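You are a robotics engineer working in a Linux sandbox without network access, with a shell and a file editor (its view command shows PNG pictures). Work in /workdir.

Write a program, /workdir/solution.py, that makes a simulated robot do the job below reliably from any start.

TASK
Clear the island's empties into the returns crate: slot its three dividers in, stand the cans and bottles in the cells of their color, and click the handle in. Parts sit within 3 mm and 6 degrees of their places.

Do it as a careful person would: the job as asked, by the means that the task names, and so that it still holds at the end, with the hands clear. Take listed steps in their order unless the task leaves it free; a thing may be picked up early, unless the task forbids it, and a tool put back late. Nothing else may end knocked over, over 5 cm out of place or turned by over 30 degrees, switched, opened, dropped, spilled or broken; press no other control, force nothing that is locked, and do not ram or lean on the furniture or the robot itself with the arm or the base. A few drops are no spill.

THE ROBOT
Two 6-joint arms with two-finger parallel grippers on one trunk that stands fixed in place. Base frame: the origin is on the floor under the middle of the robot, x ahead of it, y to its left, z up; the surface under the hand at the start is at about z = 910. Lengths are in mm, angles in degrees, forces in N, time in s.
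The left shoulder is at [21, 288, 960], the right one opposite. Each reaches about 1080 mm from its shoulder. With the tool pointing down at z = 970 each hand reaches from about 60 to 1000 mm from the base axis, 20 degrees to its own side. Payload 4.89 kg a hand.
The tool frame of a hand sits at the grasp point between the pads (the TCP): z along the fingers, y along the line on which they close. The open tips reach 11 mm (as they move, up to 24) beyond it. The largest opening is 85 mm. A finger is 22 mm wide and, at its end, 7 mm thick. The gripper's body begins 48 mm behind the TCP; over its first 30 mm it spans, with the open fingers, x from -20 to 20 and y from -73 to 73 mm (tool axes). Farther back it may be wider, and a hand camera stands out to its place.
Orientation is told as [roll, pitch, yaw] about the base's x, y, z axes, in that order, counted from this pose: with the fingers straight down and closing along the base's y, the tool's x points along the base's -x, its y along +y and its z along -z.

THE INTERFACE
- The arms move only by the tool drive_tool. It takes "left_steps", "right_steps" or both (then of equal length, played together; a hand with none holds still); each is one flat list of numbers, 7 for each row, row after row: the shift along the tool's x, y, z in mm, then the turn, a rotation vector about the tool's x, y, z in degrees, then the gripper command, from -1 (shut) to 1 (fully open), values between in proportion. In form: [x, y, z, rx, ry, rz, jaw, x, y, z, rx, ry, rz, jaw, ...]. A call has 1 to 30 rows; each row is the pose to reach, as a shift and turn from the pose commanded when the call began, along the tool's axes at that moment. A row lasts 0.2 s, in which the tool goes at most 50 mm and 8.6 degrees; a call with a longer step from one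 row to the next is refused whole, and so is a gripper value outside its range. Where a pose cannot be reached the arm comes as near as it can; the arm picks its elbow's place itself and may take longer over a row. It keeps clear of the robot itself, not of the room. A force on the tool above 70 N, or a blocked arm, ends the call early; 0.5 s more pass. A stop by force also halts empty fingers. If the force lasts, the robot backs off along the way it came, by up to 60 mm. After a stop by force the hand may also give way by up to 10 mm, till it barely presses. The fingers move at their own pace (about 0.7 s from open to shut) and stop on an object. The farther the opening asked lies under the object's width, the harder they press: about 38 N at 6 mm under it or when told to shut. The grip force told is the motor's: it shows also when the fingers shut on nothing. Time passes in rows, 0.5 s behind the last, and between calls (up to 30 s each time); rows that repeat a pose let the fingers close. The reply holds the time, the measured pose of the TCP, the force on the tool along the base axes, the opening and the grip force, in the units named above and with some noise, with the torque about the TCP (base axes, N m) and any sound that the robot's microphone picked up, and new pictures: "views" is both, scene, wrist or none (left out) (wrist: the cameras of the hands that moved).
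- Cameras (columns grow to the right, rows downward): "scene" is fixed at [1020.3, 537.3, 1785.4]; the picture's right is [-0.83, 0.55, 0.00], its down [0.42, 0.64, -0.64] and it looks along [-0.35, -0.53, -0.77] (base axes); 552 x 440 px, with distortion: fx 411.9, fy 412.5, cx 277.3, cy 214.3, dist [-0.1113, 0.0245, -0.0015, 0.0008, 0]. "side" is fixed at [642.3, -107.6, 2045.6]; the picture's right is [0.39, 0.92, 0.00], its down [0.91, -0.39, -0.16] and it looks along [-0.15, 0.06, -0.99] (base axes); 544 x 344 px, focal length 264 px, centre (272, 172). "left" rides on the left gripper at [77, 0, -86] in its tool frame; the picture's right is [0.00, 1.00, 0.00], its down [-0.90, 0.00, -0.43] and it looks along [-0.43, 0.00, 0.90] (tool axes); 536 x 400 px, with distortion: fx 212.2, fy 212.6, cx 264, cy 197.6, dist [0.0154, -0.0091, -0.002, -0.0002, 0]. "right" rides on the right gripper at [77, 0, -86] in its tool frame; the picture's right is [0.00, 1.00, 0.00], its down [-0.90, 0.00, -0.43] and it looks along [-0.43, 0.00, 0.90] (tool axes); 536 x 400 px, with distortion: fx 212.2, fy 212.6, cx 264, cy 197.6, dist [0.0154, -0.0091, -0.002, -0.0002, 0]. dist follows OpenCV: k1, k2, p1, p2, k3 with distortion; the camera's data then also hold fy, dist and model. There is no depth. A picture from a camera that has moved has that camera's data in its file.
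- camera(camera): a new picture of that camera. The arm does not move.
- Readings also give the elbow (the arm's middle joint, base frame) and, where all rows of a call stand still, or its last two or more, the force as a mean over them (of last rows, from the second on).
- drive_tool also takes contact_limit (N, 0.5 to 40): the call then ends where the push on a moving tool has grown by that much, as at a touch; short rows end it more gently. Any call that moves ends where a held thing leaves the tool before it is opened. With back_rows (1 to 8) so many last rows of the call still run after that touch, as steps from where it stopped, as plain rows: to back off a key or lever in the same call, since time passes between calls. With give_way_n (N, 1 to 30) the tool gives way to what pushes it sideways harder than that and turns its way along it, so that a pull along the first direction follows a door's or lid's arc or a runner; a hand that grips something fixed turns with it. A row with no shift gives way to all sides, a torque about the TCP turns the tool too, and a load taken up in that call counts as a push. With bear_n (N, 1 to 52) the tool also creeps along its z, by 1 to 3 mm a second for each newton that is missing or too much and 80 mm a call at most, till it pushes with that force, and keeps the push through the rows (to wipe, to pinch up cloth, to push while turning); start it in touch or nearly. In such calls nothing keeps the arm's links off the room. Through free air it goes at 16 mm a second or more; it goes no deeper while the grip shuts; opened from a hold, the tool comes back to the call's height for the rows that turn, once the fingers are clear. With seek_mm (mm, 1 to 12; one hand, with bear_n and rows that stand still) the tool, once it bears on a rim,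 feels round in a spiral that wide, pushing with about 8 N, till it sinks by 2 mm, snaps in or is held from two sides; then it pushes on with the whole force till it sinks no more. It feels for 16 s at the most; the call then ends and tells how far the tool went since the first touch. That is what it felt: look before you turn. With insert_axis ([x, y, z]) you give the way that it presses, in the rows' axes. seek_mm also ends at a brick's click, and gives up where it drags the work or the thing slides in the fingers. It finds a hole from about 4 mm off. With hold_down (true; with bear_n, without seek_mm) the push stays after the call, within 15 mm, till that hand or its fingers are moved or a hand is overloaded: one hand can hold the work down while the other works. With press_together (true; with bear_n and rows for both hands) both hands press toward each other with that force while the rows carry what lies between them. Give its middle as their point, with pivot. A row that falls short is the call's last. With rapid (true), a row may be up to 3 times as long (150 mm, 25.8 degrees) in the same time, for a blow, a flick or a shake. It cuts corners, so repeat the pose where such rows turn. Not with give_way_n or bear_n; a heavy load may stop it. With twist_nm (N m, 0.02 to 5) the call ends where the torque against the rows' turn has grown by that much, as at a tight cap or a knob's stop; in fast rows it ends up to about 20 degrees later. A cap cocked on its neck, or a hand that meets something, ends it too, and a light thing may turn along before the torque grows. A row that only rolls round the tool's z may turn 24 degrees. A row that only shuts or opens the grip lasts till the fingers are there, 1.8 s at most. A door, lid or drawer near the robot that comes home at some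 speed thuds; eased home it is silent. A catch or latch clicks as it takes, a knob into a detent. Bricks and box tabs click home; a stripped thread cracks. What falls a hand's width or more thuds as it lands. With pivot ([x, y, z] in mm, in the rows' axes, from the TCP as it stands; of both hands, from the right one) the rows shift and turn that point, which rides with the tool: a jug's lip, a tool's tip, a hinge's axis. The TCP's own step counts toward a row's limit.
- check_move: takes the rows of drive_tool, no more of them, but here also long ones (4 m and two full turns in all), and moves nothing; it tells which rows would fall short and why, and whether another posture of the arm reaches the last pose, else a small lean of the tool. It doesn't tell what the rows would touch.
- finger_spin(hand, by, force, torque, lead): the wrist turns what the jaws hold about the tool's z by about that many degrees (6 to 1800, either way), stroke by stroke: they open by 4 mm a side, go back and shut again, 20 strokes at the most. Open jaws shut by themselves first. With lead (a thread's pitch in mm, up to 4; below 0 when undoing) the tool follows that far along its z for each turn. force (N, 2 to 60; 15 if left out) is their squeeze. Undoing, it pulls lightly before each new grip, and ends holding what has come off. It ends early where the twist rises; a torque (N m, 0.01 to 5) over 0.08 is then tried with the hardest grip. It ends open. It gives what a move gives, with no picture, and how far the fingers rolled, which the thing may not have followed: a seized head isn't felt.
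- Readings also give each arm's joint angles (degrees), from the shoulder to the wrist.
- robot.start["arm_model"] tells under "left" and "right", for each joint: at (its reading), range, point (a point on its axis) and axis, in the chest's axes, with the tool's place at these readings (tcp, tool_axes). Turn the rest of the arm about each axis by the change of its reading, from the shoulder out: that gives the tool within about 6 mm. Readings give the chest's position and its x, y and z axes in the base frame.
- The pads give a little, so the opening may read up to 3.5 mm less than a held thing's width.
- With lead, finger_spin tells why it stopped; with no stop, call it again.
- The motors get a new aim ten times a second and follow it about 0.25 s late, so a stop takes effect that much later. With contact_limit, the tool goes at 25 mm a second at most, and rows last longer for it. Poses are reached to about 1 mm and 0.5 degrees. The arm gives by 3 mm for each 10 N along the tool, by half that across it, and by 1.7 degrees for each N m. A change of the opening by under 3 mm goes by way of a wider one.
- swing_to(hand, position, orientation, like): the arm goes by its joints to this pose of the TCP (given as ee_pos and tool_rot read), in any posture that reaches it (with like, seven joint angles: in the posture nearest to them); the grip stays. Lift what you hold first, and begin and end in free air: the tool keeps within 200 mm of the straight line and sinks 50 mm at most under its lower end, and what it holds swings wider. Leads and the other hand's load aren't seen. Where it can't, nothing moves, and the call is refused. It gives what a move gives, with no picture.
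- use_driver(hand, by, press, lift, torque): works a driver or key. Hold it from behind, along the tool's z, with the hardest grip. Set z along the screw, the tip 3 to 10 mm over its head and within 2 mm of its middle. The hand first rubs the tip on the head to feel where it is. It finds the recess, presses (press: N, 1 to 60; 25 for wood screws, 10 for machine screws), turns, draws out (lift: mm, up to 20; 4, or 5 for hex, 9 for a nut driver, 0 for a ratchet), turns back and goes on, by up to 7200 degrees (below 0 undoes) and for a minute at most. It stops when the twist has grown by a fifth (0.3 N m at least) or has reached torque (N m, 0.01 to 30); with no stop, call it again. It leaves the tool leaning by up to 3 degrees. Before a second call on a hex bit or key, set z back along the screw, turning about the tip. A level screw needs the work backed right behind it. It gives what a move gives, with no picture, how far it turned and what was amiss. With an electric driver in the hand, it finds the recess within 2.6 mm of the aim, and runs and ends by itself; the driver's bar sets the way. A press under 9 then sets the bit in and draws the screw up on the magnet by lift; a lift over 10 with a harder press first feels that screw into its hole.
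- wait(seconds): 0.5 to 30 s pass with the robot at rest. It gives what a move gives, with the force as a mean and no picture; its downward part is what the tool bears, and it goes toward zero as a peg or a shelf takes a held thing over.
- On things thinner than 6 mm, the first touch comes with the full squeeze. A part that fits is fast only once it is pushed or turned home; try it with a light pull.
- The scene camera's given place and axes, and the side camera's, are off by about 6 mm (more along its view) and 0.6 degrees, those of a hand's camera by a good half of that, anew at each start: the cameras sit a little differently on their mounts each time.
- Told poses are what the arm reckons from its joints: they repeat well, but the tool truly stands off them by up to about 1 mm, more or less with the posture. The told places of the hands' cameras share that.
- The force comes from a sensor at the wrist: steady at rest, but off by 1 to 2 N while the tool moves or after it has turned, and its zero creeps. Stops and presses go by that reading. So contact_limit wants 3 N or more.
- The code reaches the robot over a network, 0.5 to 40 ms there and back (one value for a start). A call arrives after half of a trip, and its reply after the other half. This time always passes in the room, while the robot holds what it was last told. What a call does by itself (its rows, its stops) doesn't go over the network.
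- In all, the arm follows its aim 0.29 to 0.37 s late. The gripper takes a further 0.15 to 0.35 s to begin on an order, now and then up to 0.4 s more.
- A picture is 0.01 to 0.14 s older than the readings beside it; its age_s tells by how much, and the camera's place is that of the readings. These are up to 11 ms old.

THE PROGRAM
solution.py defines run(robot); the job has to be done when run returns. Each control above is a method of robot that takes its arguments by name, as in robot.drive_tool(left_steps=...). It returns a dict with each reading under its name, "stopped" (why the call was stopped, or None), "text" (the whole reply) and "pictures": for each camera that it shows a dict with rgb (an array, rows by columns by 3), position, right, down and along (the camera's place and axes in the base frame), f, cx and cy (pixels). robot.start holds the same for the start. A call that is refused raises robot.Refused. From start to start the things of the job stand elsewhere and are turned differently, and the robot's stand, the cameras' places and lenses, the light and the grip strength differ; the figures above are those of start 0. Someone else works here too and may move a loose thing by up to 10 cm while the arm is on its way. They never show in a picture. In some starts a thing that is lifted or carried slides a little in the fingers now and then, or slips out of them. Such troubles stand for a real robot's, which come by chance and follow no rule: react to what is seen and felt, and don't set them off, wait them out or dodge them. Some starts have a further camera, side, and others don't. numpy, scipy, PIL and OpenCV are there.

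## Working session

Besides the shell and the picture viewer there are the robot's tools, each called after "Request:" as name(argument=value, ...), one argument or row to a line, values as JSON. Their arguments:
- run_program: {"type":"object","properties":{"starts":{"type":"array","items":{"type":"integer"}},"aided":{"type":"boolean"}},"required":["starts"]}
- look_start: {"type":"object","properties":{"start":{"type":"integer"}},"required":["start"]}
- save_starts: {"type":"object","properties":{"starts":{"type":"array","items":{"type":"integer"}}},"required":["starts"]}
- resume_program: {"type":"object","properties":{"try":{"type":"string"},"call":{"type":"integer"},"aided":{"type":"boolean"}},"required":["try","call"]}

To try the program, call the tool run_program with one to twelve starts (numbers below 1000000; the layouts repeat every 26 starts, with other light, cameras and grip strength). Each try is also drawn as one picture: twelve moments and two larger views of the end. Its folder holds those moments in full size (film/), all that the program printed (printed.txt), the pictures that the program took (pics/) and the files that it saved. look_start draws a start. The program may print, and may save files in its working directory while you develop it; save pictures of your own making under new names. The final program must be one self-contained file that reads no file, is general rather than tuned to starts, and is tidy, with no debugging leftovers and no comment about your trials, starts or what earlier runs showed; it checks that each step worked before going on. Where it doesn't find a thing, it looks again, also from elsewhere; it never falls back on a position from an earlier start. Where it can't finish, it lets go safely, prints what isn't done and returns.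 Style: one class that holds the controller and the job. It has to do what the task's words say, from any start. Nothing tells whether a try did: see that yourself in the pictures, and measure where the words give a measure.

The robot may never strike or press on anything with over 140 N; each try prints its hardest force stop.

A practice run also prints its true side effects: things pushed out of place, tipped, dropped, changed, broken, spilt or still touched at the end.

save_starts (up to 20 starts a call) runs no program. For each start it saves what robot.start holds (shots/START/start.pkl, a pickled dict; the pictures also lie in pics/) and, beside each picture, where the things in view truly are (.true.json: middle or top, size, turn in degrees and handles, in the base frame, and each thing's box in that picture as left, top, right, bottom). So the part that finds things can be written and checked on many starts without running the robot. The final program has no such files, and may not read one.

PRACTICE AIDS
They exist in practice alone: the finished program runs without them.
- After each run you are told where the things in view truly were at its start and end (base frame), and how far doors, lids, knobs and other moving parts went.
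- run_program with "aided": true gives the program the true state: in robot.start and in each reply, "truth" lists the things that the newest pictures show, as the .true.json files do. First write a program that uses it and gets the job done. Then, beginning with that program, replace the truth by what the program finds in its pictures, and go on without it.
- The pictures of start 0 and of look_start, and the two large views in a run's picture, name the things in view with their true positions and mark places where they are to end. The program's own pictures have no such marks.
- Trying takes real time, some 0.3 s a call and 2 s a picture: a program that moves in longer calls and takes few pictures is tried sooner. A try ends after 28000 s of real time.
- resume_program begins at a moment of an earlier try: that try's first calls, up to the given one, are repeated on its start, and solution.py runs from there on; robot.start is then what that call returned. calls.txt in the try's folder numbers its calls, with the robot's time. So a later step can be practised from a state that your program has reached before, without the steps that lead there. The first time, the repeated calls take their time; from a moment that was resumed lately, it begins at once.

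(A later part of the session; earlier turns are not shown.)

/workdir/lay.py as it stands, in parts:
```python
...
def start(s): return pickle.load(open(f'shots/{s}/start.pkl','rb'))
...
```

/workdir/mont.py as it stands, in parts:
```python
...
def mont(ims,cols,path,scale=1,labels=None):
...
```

View /workdir/v/a.jpg

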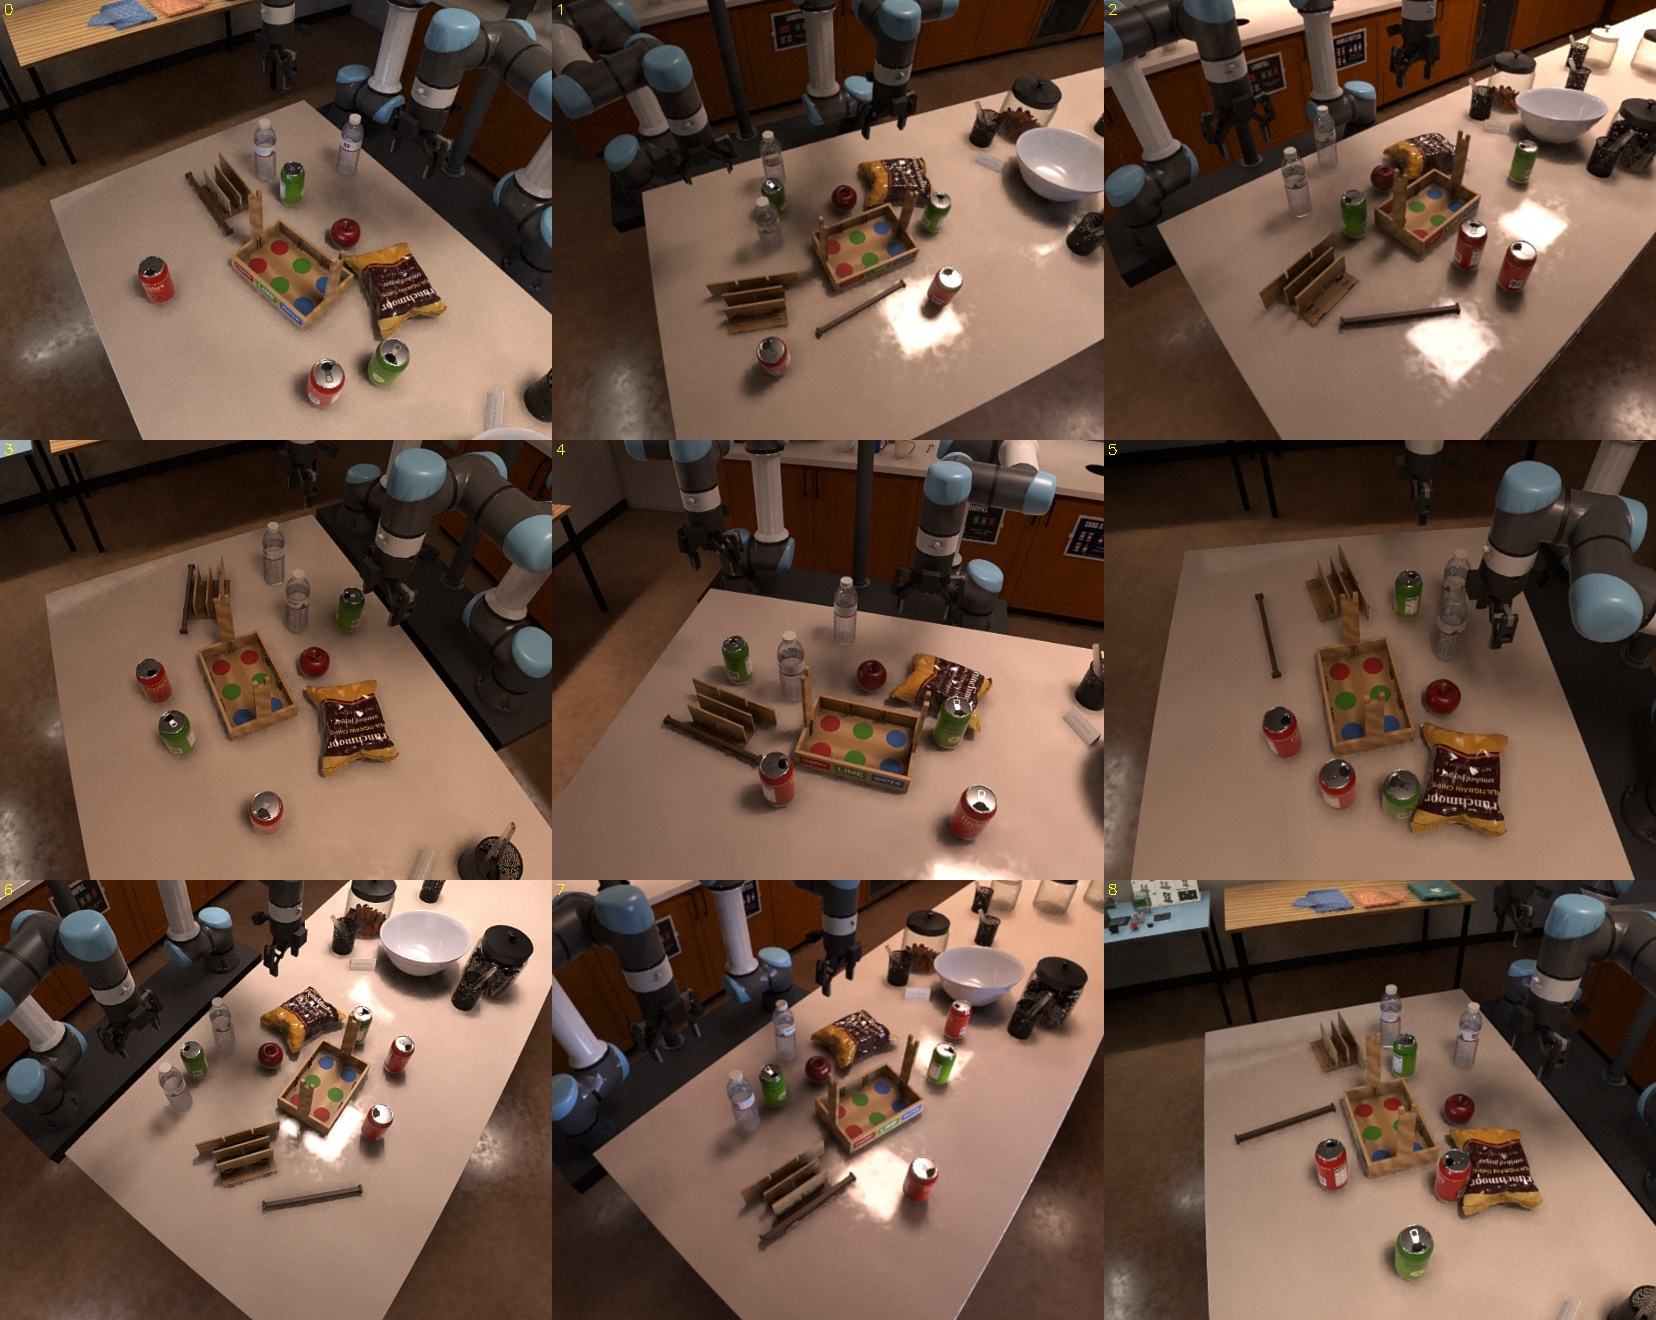

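View /workdir/v/b.jpg

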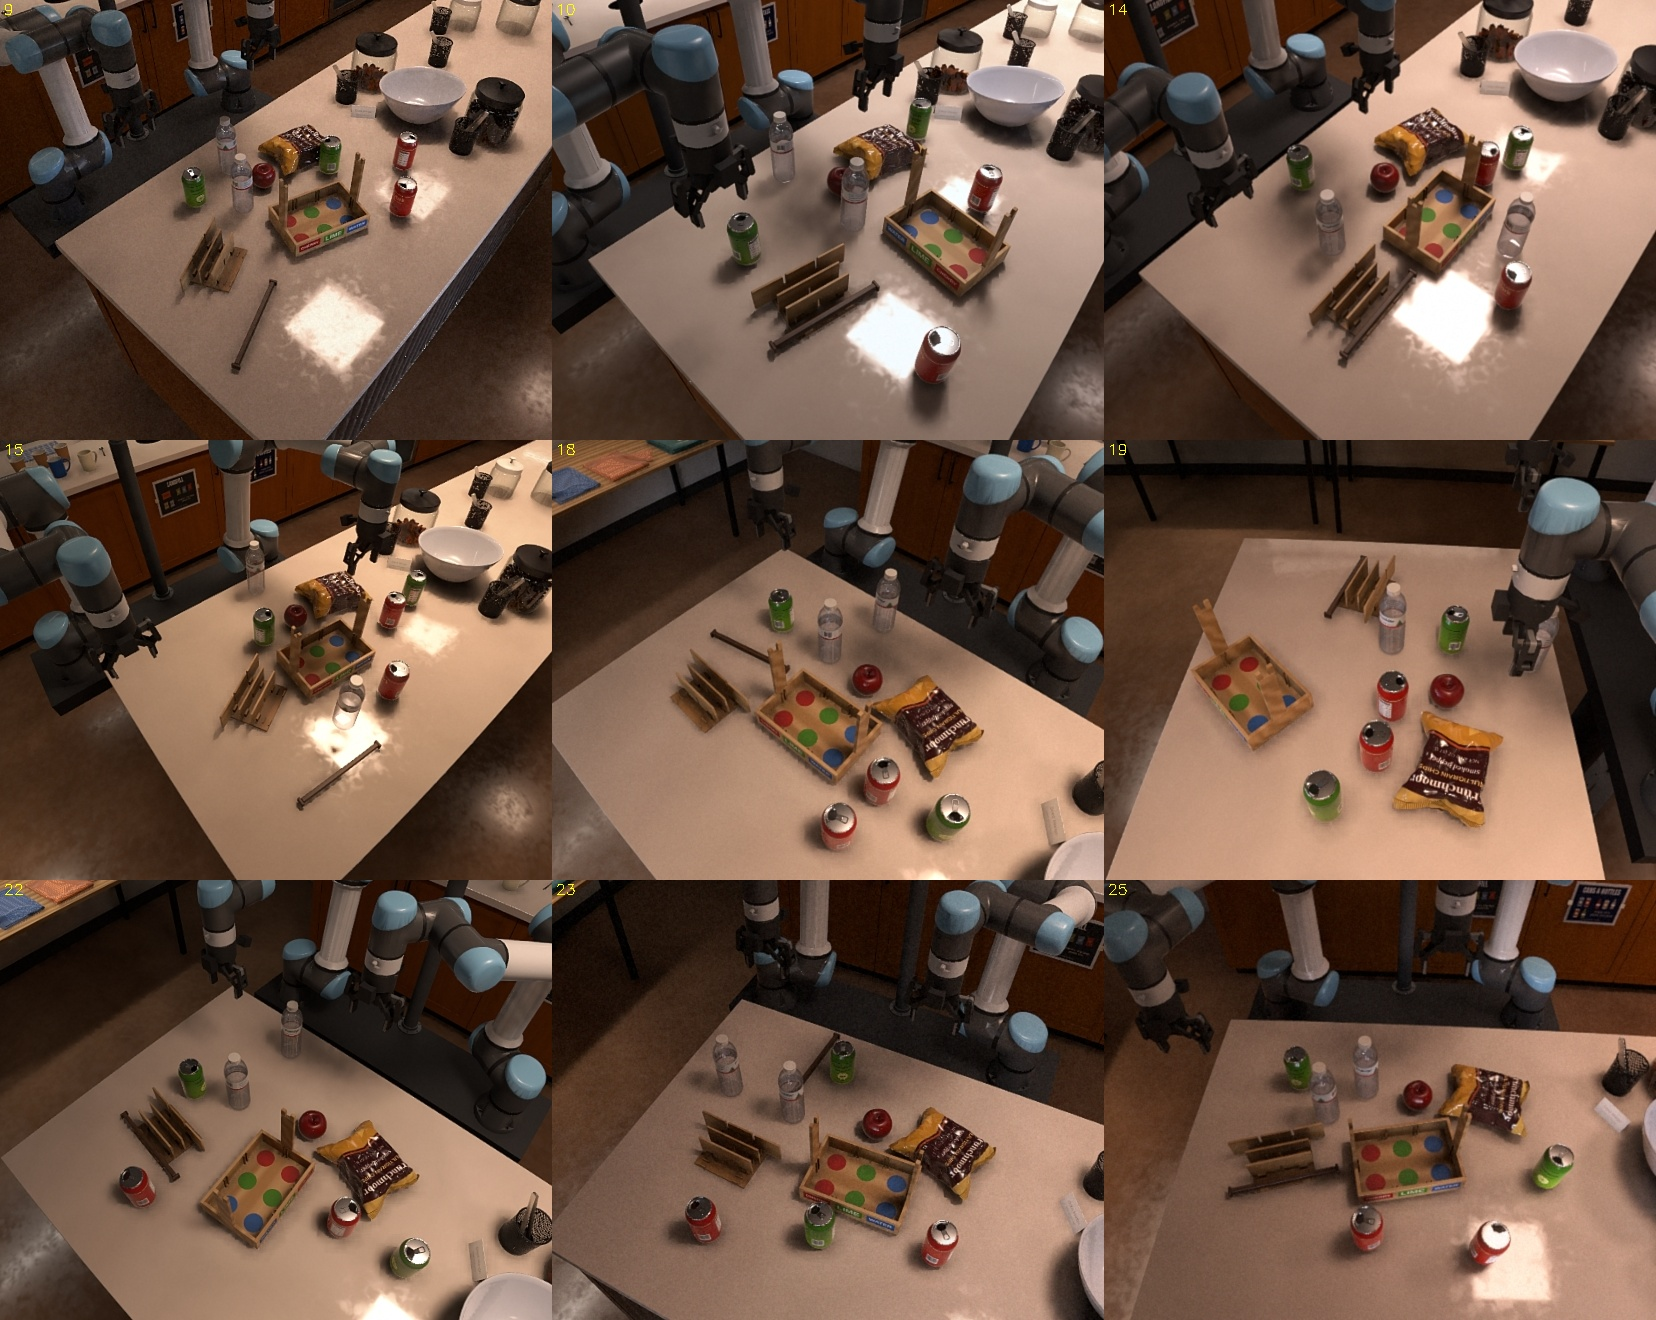

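```bash
cd /workdir; cat > base.py <<'E'
import numpy as np, cv2, pickle, time
from scipy.spatial.transform import Rotation as Rot
DOWN=np.diag([-1.,1,-1])
def Rz(a): return Rot.from_euler('z',a,degrees=True).as_matrix()
def Ry(a): return Rot.from_euler('y',a,degrees=True).as_matrix()
def Rx(a): return Rot.from_euler('x',a,degrees=True).as_matrix()
def tool(yaw,tilt=0): return Rz(yaw)@Ry(-tilt)@DOWN
class B:
    def __init__(s,robot):
        s.r=robot; s.last=robot.start; s.cmd={h:s.meas(h) for h in('left','right')}
        s.jaw={h:(-1 if s.last[h+'_finger_force']>5 else s.last[h+'_finger_gap']/42.6-1) for h in('left','right')}; s.pics=[]
        s.truth=robot.start.get('truth')
    def meas(s,h):
        return np.array(s.last[h+'_ee_pos']),Rot.from_euler('xyz',s.last[h+'_tool_rot'],degrees=True).as_matrix()@DOWN
    def go(s,h,p=None,R=None,gap=None,step=40,hold=0,verbose=False,**kw):
        p0,R0=s.cmd[h]
        p=p0 if p is None else np.array(p,float); R=R0 if R is None else R
        if gap is not None: s.jaw[h]=gap/42.5-1
        rv=Rot.from_matrix(R0.T@R).as_rotvec()
        n=int(max(1,np.ceil(np.linalg.norm(p-p0)/step),np.ceil(np.degrees(np.linalg.norm(rv))/8)))
        P=[(p0+(p-p0)*k/n,R0@Rot.from_rotvec(rv*k/n).as_matrix()) for k in range(1,n+1)]+[(p,R)]*hold
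        while P:
            c,P=P[:30],P[30:]; p0,R0=s.cmd[h]; rows=[]
            for a,A in c: rows+=[*(R0.T@(a-p0)),*Rot.from_matrix(R0.T@A).as_rotvec(degrees=True),np.clip(s.jaw[h],-1,1)]
            s.last=s.r.drive_tool(**{h+'_steps':[float(x) for x in rows]},**kw)
            s.cmd[h]=c[-1]
            m=s.meas(h)
            if verbose: print(s.last['text'])
            print(h,'t',s.last['t'],'cmd',c[-1][0].round(1),'err',(m[0]-c[-1][0]).round(1),Rot.from_matrix(m[1]@c[-1][1].T).as_rotvec(degrees=True).round(1),'F',s.last[h+'_ft_force'],s.last[h+'_ft_torque'],'gap',s.last[h+'_finger_gap'],s.last[h+'_finger_force'],s.last['stopped'],{k:v for k,v in s.last.items() if not k.startswith(('left_','right_','chest')) and k not in('t','text','stopped','pictures','truth')})
            if s.last['stopped'] or np.linalg.norm(m[0]-c[-1][0])>15 or 'bear_n' in kw or 'give_way_n' in kw:
                s.cmd[h]=m; return False
        return True
    def snap(s,c):
        r=s.r.camera(camera=c); p=r['pictures'][c]; p['cam']=c; p['truth']=r.get('truth')
        if c in s.cmd: p['tool']=s.meas(c)
        s.pics.append(p); pickle.dump(s.pics,open('pics.pkl','wb')); return r
    def view(s,h,target,yaw,tilt,dist,up=0):
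        R=tool(yaw,tilt); d=R@Ry(-up)@np.array([-.43,0,.903])
        p=np.array(target)-d*dist-R@np.array([77,0,-86.])
        s.go(h,p,R,hold=1); return s.snap(h)
    def find(s,name): return [t for t in s.truth if t['name']==name]
E
cat base.py > solution.py; cat >> solution.py <<'E'
def run(robot):
    b=B(robot); print(b.truth)
    c=b.find('returns crate')[0]; C=np.array(c['centre']); C[2]=910; ya=c['yaw']
    L=np.array(b.find('long divider')[0]['centre']); yl=b.find('long divider')[0]['yaw']
    K=np.array(b.find('slotted block')[0]['centre'])
    H=np.array(b.find('handle bar')[0]['centre']); yh=b.find('handle bar')[0]['yaw']
    b.go('left',[450,450,1250],verbose=True)
    r=b.view('right',K,yl-90,-25,330); print(r['text'],list(r))
    b.view('right',K,yl-90,-25,230)
    b.view('right',K,yl-90,0,220)
    b.view('right',K,yl-90,15,220)
    b.view('right',K,yl-90,0,260)
    b.view('right',K,yl-45,0,220)
    b.view('right',K,yl,0,220)
    b.view('right',K,yl,-25,220)
    b.view('right',K,yl+50,10,240)
    b.view('right',K,yl+70,10,240)
    b.view('right',K,yl,-25,260)
    b.view('right',H,yh+90,-25,260)
    b.view('right',H,yh+90,-25,170)
    E=H+Rz(yh)@[125,0,0]
    b.view('right',E,yh+90,-25,150)
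    b.view('right',E,yh+90,0,140)
    b.view('right',E,yh+135,20,150)
    b.view('right',E,yh+180,20,150)
    b.go('right',[750,-300,1200],tool(20))
    b.go('right',[450,-400,1250],tool(0))
    b.view('left',C,ya-90,0,420)
    b.view('left',C,ya-90,-20,380)
    b.view('left',C+[0,0,200],ya-90,20,210)
    b.view('left',C,ya-90,0,400)
    b.go('left',C+[0,0,270],tool(ya-90)); b.snap('left')
    b.go('left',C+[0,0,170],tool(ya-90)); b.snap('left')
    b.go('left',C+[0,0,100],tool(ya-90)); b.snap('left')
    b.go('left',C+[0,0,270],tool(ya-90))
    b.go('left',C+[0,0,260],tool(ya-180)); b.snap('left')
    P=C+Rz(ya)@[-120,0,205]
    b.view('left',P,ya-180,0,160)
    b.view('left',P,ya-180,30,190)
    b.view('left',P,ya-180,50,170)
    b.view('left',P,ya-135,30,160)
    b.view('left',P,ya-90,30,160)
    b.view('left',P,ya-90,0,160)
    b.snap('scene');b.snap('side')
E
```

```text
(no output)
```

Request:
run_program(
  starts=[16],
  aided=true,
)

```text
start 16: the program crashed; ended at 0 s after 0 calls; force stops 0; side effects: none; picture: runs/003_start16/film.png
truly, at the start (base frame, mm): returns crate middle [721.0, 63.0, 1018.0], turned 83.0 degrees; long divider middle [696.0, -201.0, 949.0], turned 81.0 degrees; short divider middle [765.0, -212.0, 949.0], turned 81.0 degrees; short divider middle [730.0, -206.0, 949.0], turned 81.0 degrees; soda can middle [888.0, 268.0, 971.0], turned 67.0 degrees; soda can middle [763.0, 409.0, 971.0], turned -33.0 degrees; soda can middle [445.0, -127.0, 971.0], turned -116.0 degrees; soda can middle [688.0, 526.0, 971.0], turned 178.0 degrees; empty water bottle middle [310.0, 103.0, 1010.0], turned -124.0 degrees; empty water bottle middle [539.0, -30.0, 1010.0], turned -172.0 degrees; handle bar middle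 [936.0, -102.0, 919.0], turned -63.0 degrees; bottle cap middle [310.0, 103.0, 1108.0], turned -124.0 degrees; bottle cap middle [539.0, -30.0, 1108.0], turned -172.0 degrees; apple middle [511.0, 91.0, 944.0], turned 120.0 degrees; chip bag middle [505.0, 275.0, 945.0]
truly, at the end (base frame, mm): returns crate middle [721.0, 63.0, 1018.0], turned 83.0 degrees; long divider middle [696.0, -201.0, 949.0], turned 81.0 degrees; short divider middle [765.0, -212.0, 949.0], turned 81.0 degrees; short divider middle [730.0, -206.0, 949.0], turned 81.0 degrees; soda can middle [888.0, 268.0, 971.0], turned 67.0 degrees; soda can middle [763.0, 409.0, 971.0], turned -33.0 degrees; soda can middle [445.0, -127.0, 971.0], turned -116.0 degrees; soda can middle [688.0, 526.0, 971.0], turned 178.0 degrees; empty water bottle middle [310.0, 103.0, 1010.0], turned -124.0 degrees; empty water bottle middle [539.0, -30.0, 1010.0], turned -172.0 degrees; handle bar middle [936.0, -102.0, 919.0], turned -63.0 degrees; bottle cap middle [310.0, 103.0, 1108.0], turned -124.0 degrees; bottle cap middle [539.0, -30.0, 1108.0], turned -172.0 degrees; apple middle [511.0, 91.0, 944.0], turned 120.0 degrees; chip bag middle [505.0, 275.0, 945.0]
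0, 'tilt': 0, 'foot_top_z': [910.0, 1127.0]}, {'name': 'long divider', 'centre': [696.0, -201.0, 949.0], 'size': [230.0, 5.0, 62.0], 'yaw': 81.0, 'tilt': 0, 'foot_top_z': [918.0, 980.0]}, {'name': 'short divider', 'centre': [765.0, -212.0, 949.0], 'size': [151.0, 5.0, 62.0], 'yaw': 81.0, 'tilt': 0, 'foot_top_z': [918.0, 980.0]}, {'name': 'short divider', 'centre': [730.0, -206.0, 949.0], 'size': [151.0, 5.0, 62.0], 'yaw': 81.0, 'tilt': 0, 'foot_top_z': [918.0, 980.0]}, {'name': 'soda can', 'centre': [888.0, 268.0, 971.0], 'size': [66.0, 64.0, 122.0], 'yaw': 67.0, 'tilt': 0, 'foot_top_z': [910.0, 1032.0]}, {'name': 'soda can', 'centre': [763.0, 409.0, 971.0], 'size': [66.0, 64.0, 122.0], 'yaw': -33.0, 'tilt': 0, 'foot_top_z': [910.0, 1032.0]}, {'name': 'soda can', 'centre': [445.0, -127.0, 971.0], 'size': [66.0, 64.0, 122.0], 'yaw': -116.0, 'tilt': 0, 'foot_top_z': [910.0, 1032.0]}, {'name': 'soda can', 'centre': [688.0, 526.0, 971.0], 'size': [66.0, 64.0, 122.0], 'yaw': 178.0, 'tilt': 0, 'foot_top_z': [910.0, 1032.0]}, {'name': 'empty water bottle', 'centre': [310.0, 103.0, 1010.0], 'size': [64.0, 62.0, 201.0], 'yaw': -124.0, 'tilt': 0, 'foot_top_z': [910.0, 1111.0]}, {'name': 'empty water bottle', 'centre': [539.0, -30.0, 1010.0], 'size': [64.0, 62.0, 201.0], 'yaw': -172.0, 'tilt': 0, 'foot_top_z': [910.0, 1111.0]}, {'name': 'handle bar', 'centre': [936.0, -102.0, 919.0], 'size': [264.0, 22.0, 18.0], 'yaw': -63.0, 'tilt': 0, 'foot_top_z': [910.0, 928.0]}, {'name': 'bottle cap', 'centre': [310.0, 103.0, 1108.0], 'size': [30.0, 30.0, 12.0], 'yaw': -124.0, 'tilt': 0, 'foot_top_z': [1102.0, 1114.0]}, {'name': 'bottle cap', 'centre': [539.0, -30.0, 1108.0], 'size': [30.0, 30.0, 12.0], 'yaw': -172.0, 'tilt': 0, 'foot_top_z': [1102.0, 1114.0]}, {'name': 'apple', 'centre': [511.0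, 91.0, 944.0], 'size': [77.0, 78.0, 68.0], 'yaw': 120.0, 'tilt': 0, 'foot_top_z': [910.0, 978.0]}, {'name': 'chip bag', 'centre': [505.0, 275.0, 945.0], 'corners': [[396.0, 188.0, 928.0], [557.0, 146.0, 938.0], [618.0, 362.0, 937.0], [448.0, 393.0, 953.0]], 'top_z': 986.0}]
Traceback (most recent call last):
  File "solution.py", line 46, in run
    K=np.array(b.find('slotted block')[0]['centre'])
               ~~~~~~~~~~~~~~~~~~~~~~~^^^
IndexError: list index out of range
```

```bash
cd /workdir; sed -i "s/K=np.array(b.find('slotted block')\[0\]\['centre'\])/K=L+Rz(yl)@[0,-46,-20]/; s/; print(b.truth)//" solution.py
```

```text
(no output)
```

Request:
run_program(
  starts=[16],
  aided=true,
)

```text
start 16: the program ran to its end; ended at 64 s after 68 calls; force stops 0; side effects: water bottle/cap is still touched; picture: runs/004_start16/film.png
truly, at the start (base frame, mm): returns crate middle [721.0, 63.0, 1018.0], turned 83.0 degrees; long divider middle [696.0, -201.0, 949.0], turned 81.0 degrees; short divider middle [765.0, -212.0, 949.0], turned 81.0 degrees; short divider middle [730.0, -206.0, 949.0], turned 81.0 degrees; soda can middle [888.0, 268.0, 971.0], turned 67.0 degrees; soda can middle [763.0, 409.0, 971.0], turned -33.0 degrees; soda can middle [445.0, -127.0, 971.0], turned -116.0 degrees; soda can middle [688.0, 526.0, 971.0], turned 178.0 degrees; empty water bottle middle [310.0, 103.0, 1010.0], turned -124.0 degrees; empty water bottle middle [539.0, -30.0, 1010.0], turned -172.0 degrees; handle bar middle [936.0, -102.0, 919.0], turned -63.0 degrees; bottle cap middle [310.0, 103.0, 1108.0], turned -124.0 degrees; bottle cap middle [539.0, -30.0, 1108.0], turned -172.0 degrees; apple middle [511.0, 91.0, 944.0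], turned 120.0 degrees; chip bag middle [505.0, 275.0, 945.0]
truly, at the end (base frame, mm): returns crate middle [721.0, 63.0, 1018.0], turned 83.0 degrees; long divider middle [696.0, -201.0, 949.0], turned 81.0 degrees; short divider middle [765.0, -212.0, 949.0], turned 81.0 degrees; short divider middle [730.0, -206.0, 949.0], turned 81.0 degrees; soda can middle [888.0, 268.0, 971.0], turned 67.0 degrees; soda can middle [763.0, 409.0, 971.0], turned -33.0 degrees; soda can middle [445.0, -127.0, 971.0], turned -116.0 degrees; soda can middle [688.0, 526.0, 971.0], turned 178.0 degrees; empty water bottle middle [310.0, 104.0, 1010.0], turned -124.0 degrees; empty water bottle middle [539.0, -30.0, 1010.0], turned -172.0 degrees; handle bar middle [936.0, -102.0, 919.0], turned -63.0 degrees; bottle cap middle [539.0, -30.0, 1108.0], turned -172.0 degrees; slotted block middle [742.0, -208.0, 922.0], turned 81.0 degrees; apple middle [511.0, 91.0, 944.0], turned 120.0 degrees; chip bag middle [505.0, 275.0, 945.0]
truly, parts that move: tongs arm turns from 0 (shut) to 8 (open) degrees: -0 at the start, -0 to -0 on the way, -0 at the end
] [ 0.   0.4 -0.1] F [0.3, 0.4, 0.9] [-0.05, 0.04, -0.02] gap 85.1 0.0 None {"left joints allow a turn about the tool's z of": [180.0, -160.0]}
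left t 49.5 cmd [ 721.   63. 1180.] err [-0.4  0.4 -1.8] [-0.1  0.4  0. ] F [-0.4, 0.1, 0.0] [-0.01, -0.06, -0.01] gap 85.1 0.1 None {"left joints allow a turn about the tool's z of": [180.0, -160.0]}
left t 52.7 cmd [ 721.   63. 1170.] err [-0.5  0.3 -0.7] [ 0.   0.3 -0. ] F [-0.5, 2.0, 0.6] [-0.3, -0.05, 0.0] gap 85.1 0.0 None {"left joints allow a turn about the tool's z of": [90.0, -250.0]}
left t 54.2 cmd [ 705.4  -64.2 1173.5] err [-0.1 29.8  2.8] [-0.2 -0.3  0. ] F [-0.5, 2.6, 0.0] [-0.4, -0.04, 0.0] gap 85.1 0.0 None {'left hand out of reach, approached as far as the arm can': 'row 4 (row 4: joint 3 at its end (1 is at the shoulder); short by 30.0 mm and 0.0 degrees)', "left joints allow a turn about the tool's z of": [100.0, -240.0], 'the left upper arm leant on something, up to 65 N': '', 'hardest press of base, trunk or arm so far': '59 N'}
left t 56.0 cmd [ 712.1   -9.6 1186.8] err [ 2.2  0.9 -5.2] [0.1 0.5 0.1] F [-0.1, 0.8, 0.9] [-0.13, -0.06, 0.07] gap 85.1 0.0 None {"left joints allow a turn about the tool's z of": [90.0, -250.0], 'the left upper arm leant on something, up to 61 N': '', 'hardest press of base, trunk or arm so far': '59 N'}
left t 57.5 cmd [ 712.4   -7.3 1161.4] err [ 2.   0.2 -4.8] [ 0.1  0.5 -0.1] F [-0.4, 0.4, 0.7] [-0.1, -0.1, 0.13] gap 85.1 0.1 None {"left joints allow a turn about the tool's z of": [80.0, -260.0], 'hardest press of base, trunk or arm so far': '59 N'}
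left t 59.9 cmd [ 692.7  -38.7 1169.7] err [ 2.1  0.7 -4.7] [-0.1  0.4  0. ] F [0.1, 0.6, -0.3] [-0.18, -0.04, -0.02] gap 85.1 0.0 None {"left joints allow a turn about the tool's z of": [140.0, -200.0], 'hardest press of base, trunk or arm so far': '59 N'}
left t 62.0 cmd [ 684.4  -53.4 1169.7] err [ 1.6  0.4 -5.2] [-0.1  0.5 -0.2] F [-0.9, -0.1, -0.4] [-0.04, -0.19, 0.03] gap 85.1 0.0 None {"left joints allow a turn about the tool's z of": [190.0, -150.0], 'hardest press of base, trunk or arm so far': '59 N'}
left t 63.6 cmd [ 714.5  -57.1 1173.5] err [-1.6  1.3 -5.7] [-0.5 -3.2 -0.2] F [-0.5, 0.4, 0.4] [-0.08, -0.06, -0.02] gap 85.1 0.0 None {'left hand out of reach, approached as far as the arm can': 'row 4 (row 4: joint 3 at its end (1 is at the shoulder); short by 4.0 mm and 3.0 degrees)', "left joints allow a turn about the tool's z of": [190.0, -150.0], 'hardest press of base, trunk or arm so far': '59 N'}
```

```bash
cd /workdir; ls runs/004_start16; cut -c1-330 runs/004_start16/printed.txt | head -90 | sed 's/joints allow a turn about the tool.s z of//' ; head -5 runs/004_start16/calls.txt | cut -c1-300
```

```text
calls.txt
film
film.png
pics
pics.pkl
printed.txt
solution.py
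t: 2.4
left_ee_pos: [450.0, 449.9, 1249.7]
left_tool_rot: [-0.2, 0.0, 0.0]
left_ft_force: [-0.6, 0.2, 0.4]
left_ft_torque: [-0.03, -0.1, 0.0]
left_finger_gap: 85.1
left_finger_force: 0.0
left_joint angles: [-24.5, -14.4, 0.0, 86.6, 72.1, 89.8, -24.5]
left_elbow: [-33.0, 370.1, 1372.0]
right_ee_pos: [426.2, -207.5, 1261.1]
right_tool_rot: [0.1, -0.1, 0.1]
right_ft_force: [-0.2, 0.3, -0.3]
right_ft_torque: [-0.03, -0.02, -0.01]
right_finger_gap: 85.1
right_finger_force: 0.1
right_joint angles: [11.6, -9.6, 0.0, 81.2, 71.7, 89.9, 11.6]
right_elbow: [-10.8, -427.1, 1378.9]
left : [150.0, -200.0]
chest position: [-0.1, 0.1, 959.8]
chest axes: [[1.0, 0.0, 0.0], [0.0, 1.0, 0.0], [0.0, 0.0, 1.0]]
left t 2.4 cmd [ 450.  450. 1250.] err [ 0.  -0.1 -0.3] [-0.2 -0.  -0.1] F [-0.6, 0.2, 0.4] [-0.03, -0.1, 0.0] gap 85.1 0.0 None {"left ": [150.0, -200.0]}
right t 5.1 cmd [ 771.8 -213.  1148.6] err [-47.2   0.6  14.5] [-0.1 -3.4  0.9] F [0.9, 0.4, 0.1] [-0.05, 0.11, 0.02] gap 85.1 0.1 None {'right hand out of reach, approached as far as the arm can': 'row 9 (row 9: joint 3 at its end (1 is at the shoulder); short by 13.0 mm and 1.0 degrees)', "right joints allow a turn about the t
taken ['stopped', 'text', 'taken', 'truth', 'pictures']
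right t 6.8 cmd [ 772.6 -213.1 1048.5] err [ 0.7  0.  -0.1] [-0.  -0.1  0.2] F [0.6, 0.7, 0.3] [-0.1, 0.06, 0.05] gap 85.1 0.2 None {"right ": [160.0, -180.0]}
right t 8.6 cmd [ 724.1 -205.4 1041.7] err [ 0.2 -1.  -0.5] [-0.2  0.1  0.1] F [0.4, 0.5, 0.1] [-0.08, 0.05, 0.01] gap 85.1 0.1 None {"right ": [160.0, -190.0]}
right t 9.9 cmd [ 695.8 -201.  1033.3] err [ 0.2 -0.5 -0.5] [-0.1  0.   0.1] F [-0.3, 0.3, 0.3] [-0.05, 0.0, 0.0] gap 85.1 0.0 None {"right ": [150.0, -190.0]}
right t 11.2 cmd [ 707.1 -202.8 1077.8] err [-0.1 -0.5 -0.6] [-0.1  0.   0.1] F [-0.4, 0.6, 0.2] [-0.09, -0.04, 0.01] gap 85.1 0.2 None {"right ": [160.0, -190.0]}
right t 13.4 cmd [ 727.2 -218.5 1041.7] err [ 0.2 -1.1  0.1] [-0.1  0.1  0.3] F [-1.0, -1.5, -0.5] [0.16, -0.15, -0.02] gap 85.1 0.0 None {"right ": [200.0, -140.0]}
right t 15.5 cmd [ 738.7 -225.6 1041.7] err [ 0.2 -0.  -0.4] [-0.2  0.  -0. ] F [-1.7, -3.6, -2.1] [0.44, -0.26, -0.06] gap 85.1 0.2 None {"right ": [250.0, -100.0]}
right t 17.2 cmd [ 746.4 -176.9 1038.5] err [ 0.1  0.  -0. ] [-0.2 -0.3  0.3] F [-0.1, -3.5, -2.3] [0.25, -0.04, -0.1] gap 85.1 0.1 None {"right ": [230.0, -110.0]}
right t 19.8 cmd [ 773.3 -244.8 1053.2] err [ 0.3  0.  -0.6] [-0.  -0.3  0.3] F [-3.0, -4.0, -2.2] [0.5, -0.41, -0.18] gap 85.1 0.1 None {"right ": [300.0, -40.0]}
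right t 21.3 cmd [ 783.9 -231.7 1053.2] err [ 0.3 -0.2  0. ] [-0.2 -0.2  0.1] F [-2.8, -4.5, -2.8] [0.55, -0.39, -0.19] gap 85.1 0.2 None {"right ": [320.0, -20.0]}
right t 24.2 cmd [ 746.3 -177.2 1078.5] err [ 0.2 -0.6 -0.3] [-0.3 -0.3  0.3] F [0.3, -3.5, -2.3] [0.26, 0.01, -0.12] gap 85.1 0.0 None {"right ": [230.0, -110.0]}
right t 25.8 cmd [ 963.9  -87.8 1068.5] err [-175.8  -72.     7.7] [-0.2 -0.3 44. ] F [0.1, -2.0, -2.5] [0.05, 0.04, -0.1] gap 85.1 0.0 None {'right hand out of reach, approached as far as the arm can': 'row 2 (row 2: joint 3 at its end (1 is at the shoulder); short by 22.0 mm and 5.0 degrees)', "right joints allow a turn about 
right t 26.7 cmd [964.6 -87.4 978.5] err [-176.3  -72.3   96.3] [-0.2 -0.3 43.5] F [-0.1, -2.6, -2.1] [0.16, -0.01, -0.11] gap 85.1 0.1 None {'right hand out of reach, approached as far as the arm can': 'row 1 (row 1: joint 3 at its end (1 is at the shoulder); short by 35.0 mm and 7.0 degrees)', "right joints allow a turn about 
right t 27.6 cmd [1021.5 -198.7  958.5] err [-231.    36.9  114.5] [-0.2 -0.5 43. ] F [-0.3, -2.4, -2.1] [0.13, -0.02, -0.09] gap 85.1 0.0 None {'right hand out of reach, approached as far as the arm can': 'row 1 (row 1: joint 3 at its end (1 is at the shoulder); short by 35.0 mm and 6.0 degrees)', "right joints allow a turn abo
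right t 28.6 cmd [1007.7 -205.7  959.4] err [-209.3   41.6  106.5] [-18.4  15.3  40.1] F [0.0, -2.5, -2.5] [0.15, 0.01, -0.1] gap 85.1 0.0 None {'right hand out of reach, approached as far as the arm can': 'row 1 (row 1: joint 3 at its end (1 is at the shoulder); short by 25.0 mm and 5.0 degrees)', "right joints allow a turn abo
right t 30.3 cmd [ 991.2 -218.3  969.7] err [-65.7  17.5  31.4] [-13.8   4.3  -1.7] F [-1.6, -2.6, -1.6] [0.31, -0.24, -0.04] gap 85.1 0.1 None {'right hand out of reach, approached as far as the arm can': 'row 5 (row 5: joint 3 at its end (1 is at the shoulder); short by 38.0 mm and 7.0 degrees)', "right joints allow a turn abo
right t 31.2 cmd [ 995.1 -218.   969.7] err [-66.8  15.6  28.1] [-13.4  -1.6 -42.8] F [-1.8, -3.0, -1.9] [0.39, -0.28, -0.05] gap 85.1 0.1 None {'right hand out of reach, approached as far as the arm can': 'row 1 (row 1: joint 3 at its end (1 is at the shoulder); short by 7.0 mm and 4.0 degrees)', "right joints allow a turn abou
right t 33.6 cmd [ 750. -300. 1200.] err [-0.9  0.1  0.6] [ 0.1 -0.1 -0.1] F [-0.4, -0.9, -0.6] [0.1, -0.04, -0.02] gap 85.1 0.0 None {"right ": [190.0, -150.0]}
right t 36.1 cmd [ 450. -400. 1250.] err [-0.9  1.4 -0.6] [-0.  -0.2 -0.3] F [0.0, 0.6, 0.1] [-0.1, 0.03, 0.01] gap 85.1 0.1 None {"right ": [190.0, -150.0]}
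left t 39.2 cmd [ 618.2   75.6 1203.3] err [ 0.5  0.1 -0.2] [-0.1  0.  -0. ] F [0.2, 0.6, 0.0] [-0.08, 0.02, -0.01] gap 85.1 0.1 None {"left ": [180.0, -160.0]}
left t 40.5 cmd [ 727.7   62.2 1181.2] err [-41.4   5.    8.6] [-1. -8. -0.] F [0.1, 0.5, 0.9] [-0.06, 0.0, 0.01] gap 85.1 0.1 None {'left hand out of reach, approached as far as the arm can': 'row 2 (row 2: joint 3 at its end (1 is at the shoulder); short by 6.0 mm and 1.0 degrees)', "left joints allow a turn about the tool's z
left t 42.3 cmd [ 673.4   68.8 1202.8] err [-0.4  1.  -0.7] [-0.1  0.4 -0.1] F [-0.4, -0.3, -0.7] [0.02, -0.13, 0.0] gap 85.1 0.0 None {"left ": [180.0, -160.0]}
left t 43.9 cmd [ 626.7   74.6 1185.2] err [-0.5  0.6 -0.1] [-0.1  0.3  0. ] F [0.3, 0.3, 0.5] [-0.03, 0.03, 0.0] gap 85.1 0.0 None {"left ": [180.0, -160.0]}
left t 45.3 cmd [ 721.   63. 1180.] err [-0.9  0.  -1.7] [ 0.1  0.5 -0.1] F [-0.3, 1.0, 0.7] [-0.15, -0.07, -0.01] gap 85.1 0.0 None {"left ": [180.0, -160.0]}
left t 46.6 cmd [ 721.   63. 1080.] err [-1.4  0.7 -1. ] [0.1 0.5 0. ] F [0.1, 0.0, 0.4] [0.0, 0.0, 0.0] gap 85.1 0.0 None {"left ": [180.0, -160.0]}
left t 47.8 cmd [ 721.   63. 1010.] err [-2.3  0.  -0.5] [ 0.   0.4 -0.1] F [0.3, 0.4, 0.9] [-0.05, 0.04, -0.02] gap 85.1 0.0 None {"left ": [180.0, -160.0]}
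left t 49.5 cmd [ 721.   63. 1180.] err [-0.4  0.4 -1.8] [-0.1  0.4  0. ] F [-0.4, 0.1, 0.0] [-0.01, -0.06, -0.01] gap 85.1 0.1 None {"left ": [180.0, -160.0]}
left t 52.7 cmd [ 721.   63. 1170.] err [-0.5  0.3 -0.7] [ 0.   0.3 -0. ] F [-0.5, 2.0, 0.6] [-0.3, -0.05, 0.0] gap 85.1 0.0 None {"left ": [90.0, -250.0]}
left t 54.2 cmd [ 705.4  -64.2 1173.5] err [-0.1 29.8  2.8] [-0.2 -0.3  0. ] F [-0.5, 2.6, 0.0] [-0.4, -0.04, 0.0] gap 85.1 0.0 None {'left hand out of reach, approached as far as the arm can': 'row 4 (row 4: joint 3 at its end (1 is at the shoulder); short by 30.0 mm and 0.0 degrees)', "left joints allow a turn about the tool's
left t 56.0 cmd [ 712.1   -9.6 1186.8] err [ 2.2  0.9 -5.2] [0.1 0.5 0.1] F [-0.1, 0.8, 0.9] [-0.13, -0.06, 0.07] gap 85.1 0.0 None {"left ": [90.0, -250.0], 'the left upper arm leant on something, up to 61 N': '', 'hardest press of base, trunk or arm so far': '59 N'}
left t 57.5 cmd [ 712.4   -7.3 1161.4] err [ 2.   0.2 -4.8] [ 0.1  0.5 -0.1] F [-0.4, 0.4, 0.7] [-0.1, -0.1, 0.13] gap 85.1 0.1 None {"left ": [80.0, -260.0], 'hardest press of base, trunk or arm so far': '59 N'}
left t 59.9 cmd [ 692.7  -38.7 1169.7] err [ 2.1  0.7 -4.7] [-0.1  0.4  0. ] F [0.1, 0.6, -0.3] [-0.18, -0.04, -0.02] gap 85.1 0.0 None {"left ": [140.0, -200.0], 'hardest press of base, trunk or arm so far': '59 N'}
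left t 62.0 cmd [ 684.4  -53.4 1169.7] err [ 1.6  0.4 -5.2] [-0.1  0.5 -0.2] F [-0.9, -0.1, -0.4] [-0.04, -0.19, 0.03] gap 85.1 0.0 None {"left ": [190.0, -150.0], 'hardest press of base, trunk or arm so far': '59 N'}
left t 63.6 cmd [ 714.5  -57.1 1173.5] err [-1.6  1.3 -5.7] [-0.5 -3.2 -0.2] F [-0.5, 0.4, 0.4] [-0.08, -0.06, -0.02] gap 85.1 0.0 None {'left hand out of reach, approached as far as the arm can': 'row 4 (row 4: joint 3 at its end (1 is at the shoulder); short by 4.0 mm and 3.0 degrees)', "left joints allow a turn about the tool
1 2.4 s drive_tool
2 5.1 s drive_tool
3 5.1 s camera
4 6.8 s drive_tool
5 6.8 s camera
```

View /workdir/runs/004_start16/film.png

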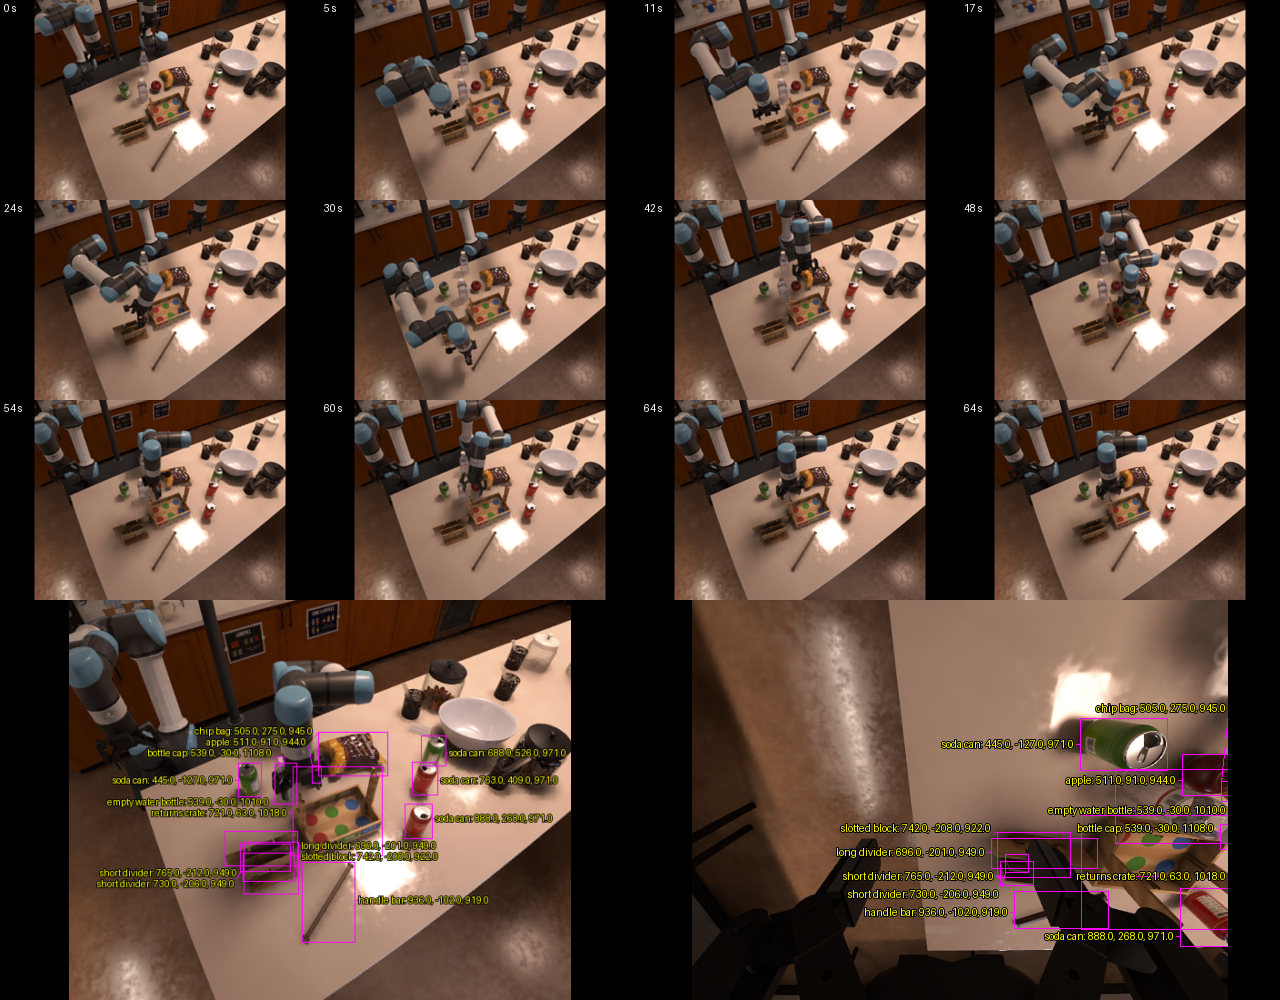

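```bash
cd /workdir; python3 -c "
import pickle; from mont import *
P=pickle.load(open('runs/004_start16/pics.pkl','rb')); print(len(P))
g=lambda i:(255*(P[i]['rgb']/255.)**.7).astype('uint8')
I=[1,2,3,5,6,8]
mont([g(i) for i in I],3,'v/a.jpg',labels=I)
I=[20,21,22,23,24,25,26,27,28]
mont([g(i) for i in I],3,'v/b.jpg',labels=I)
"
```

```text
33
```

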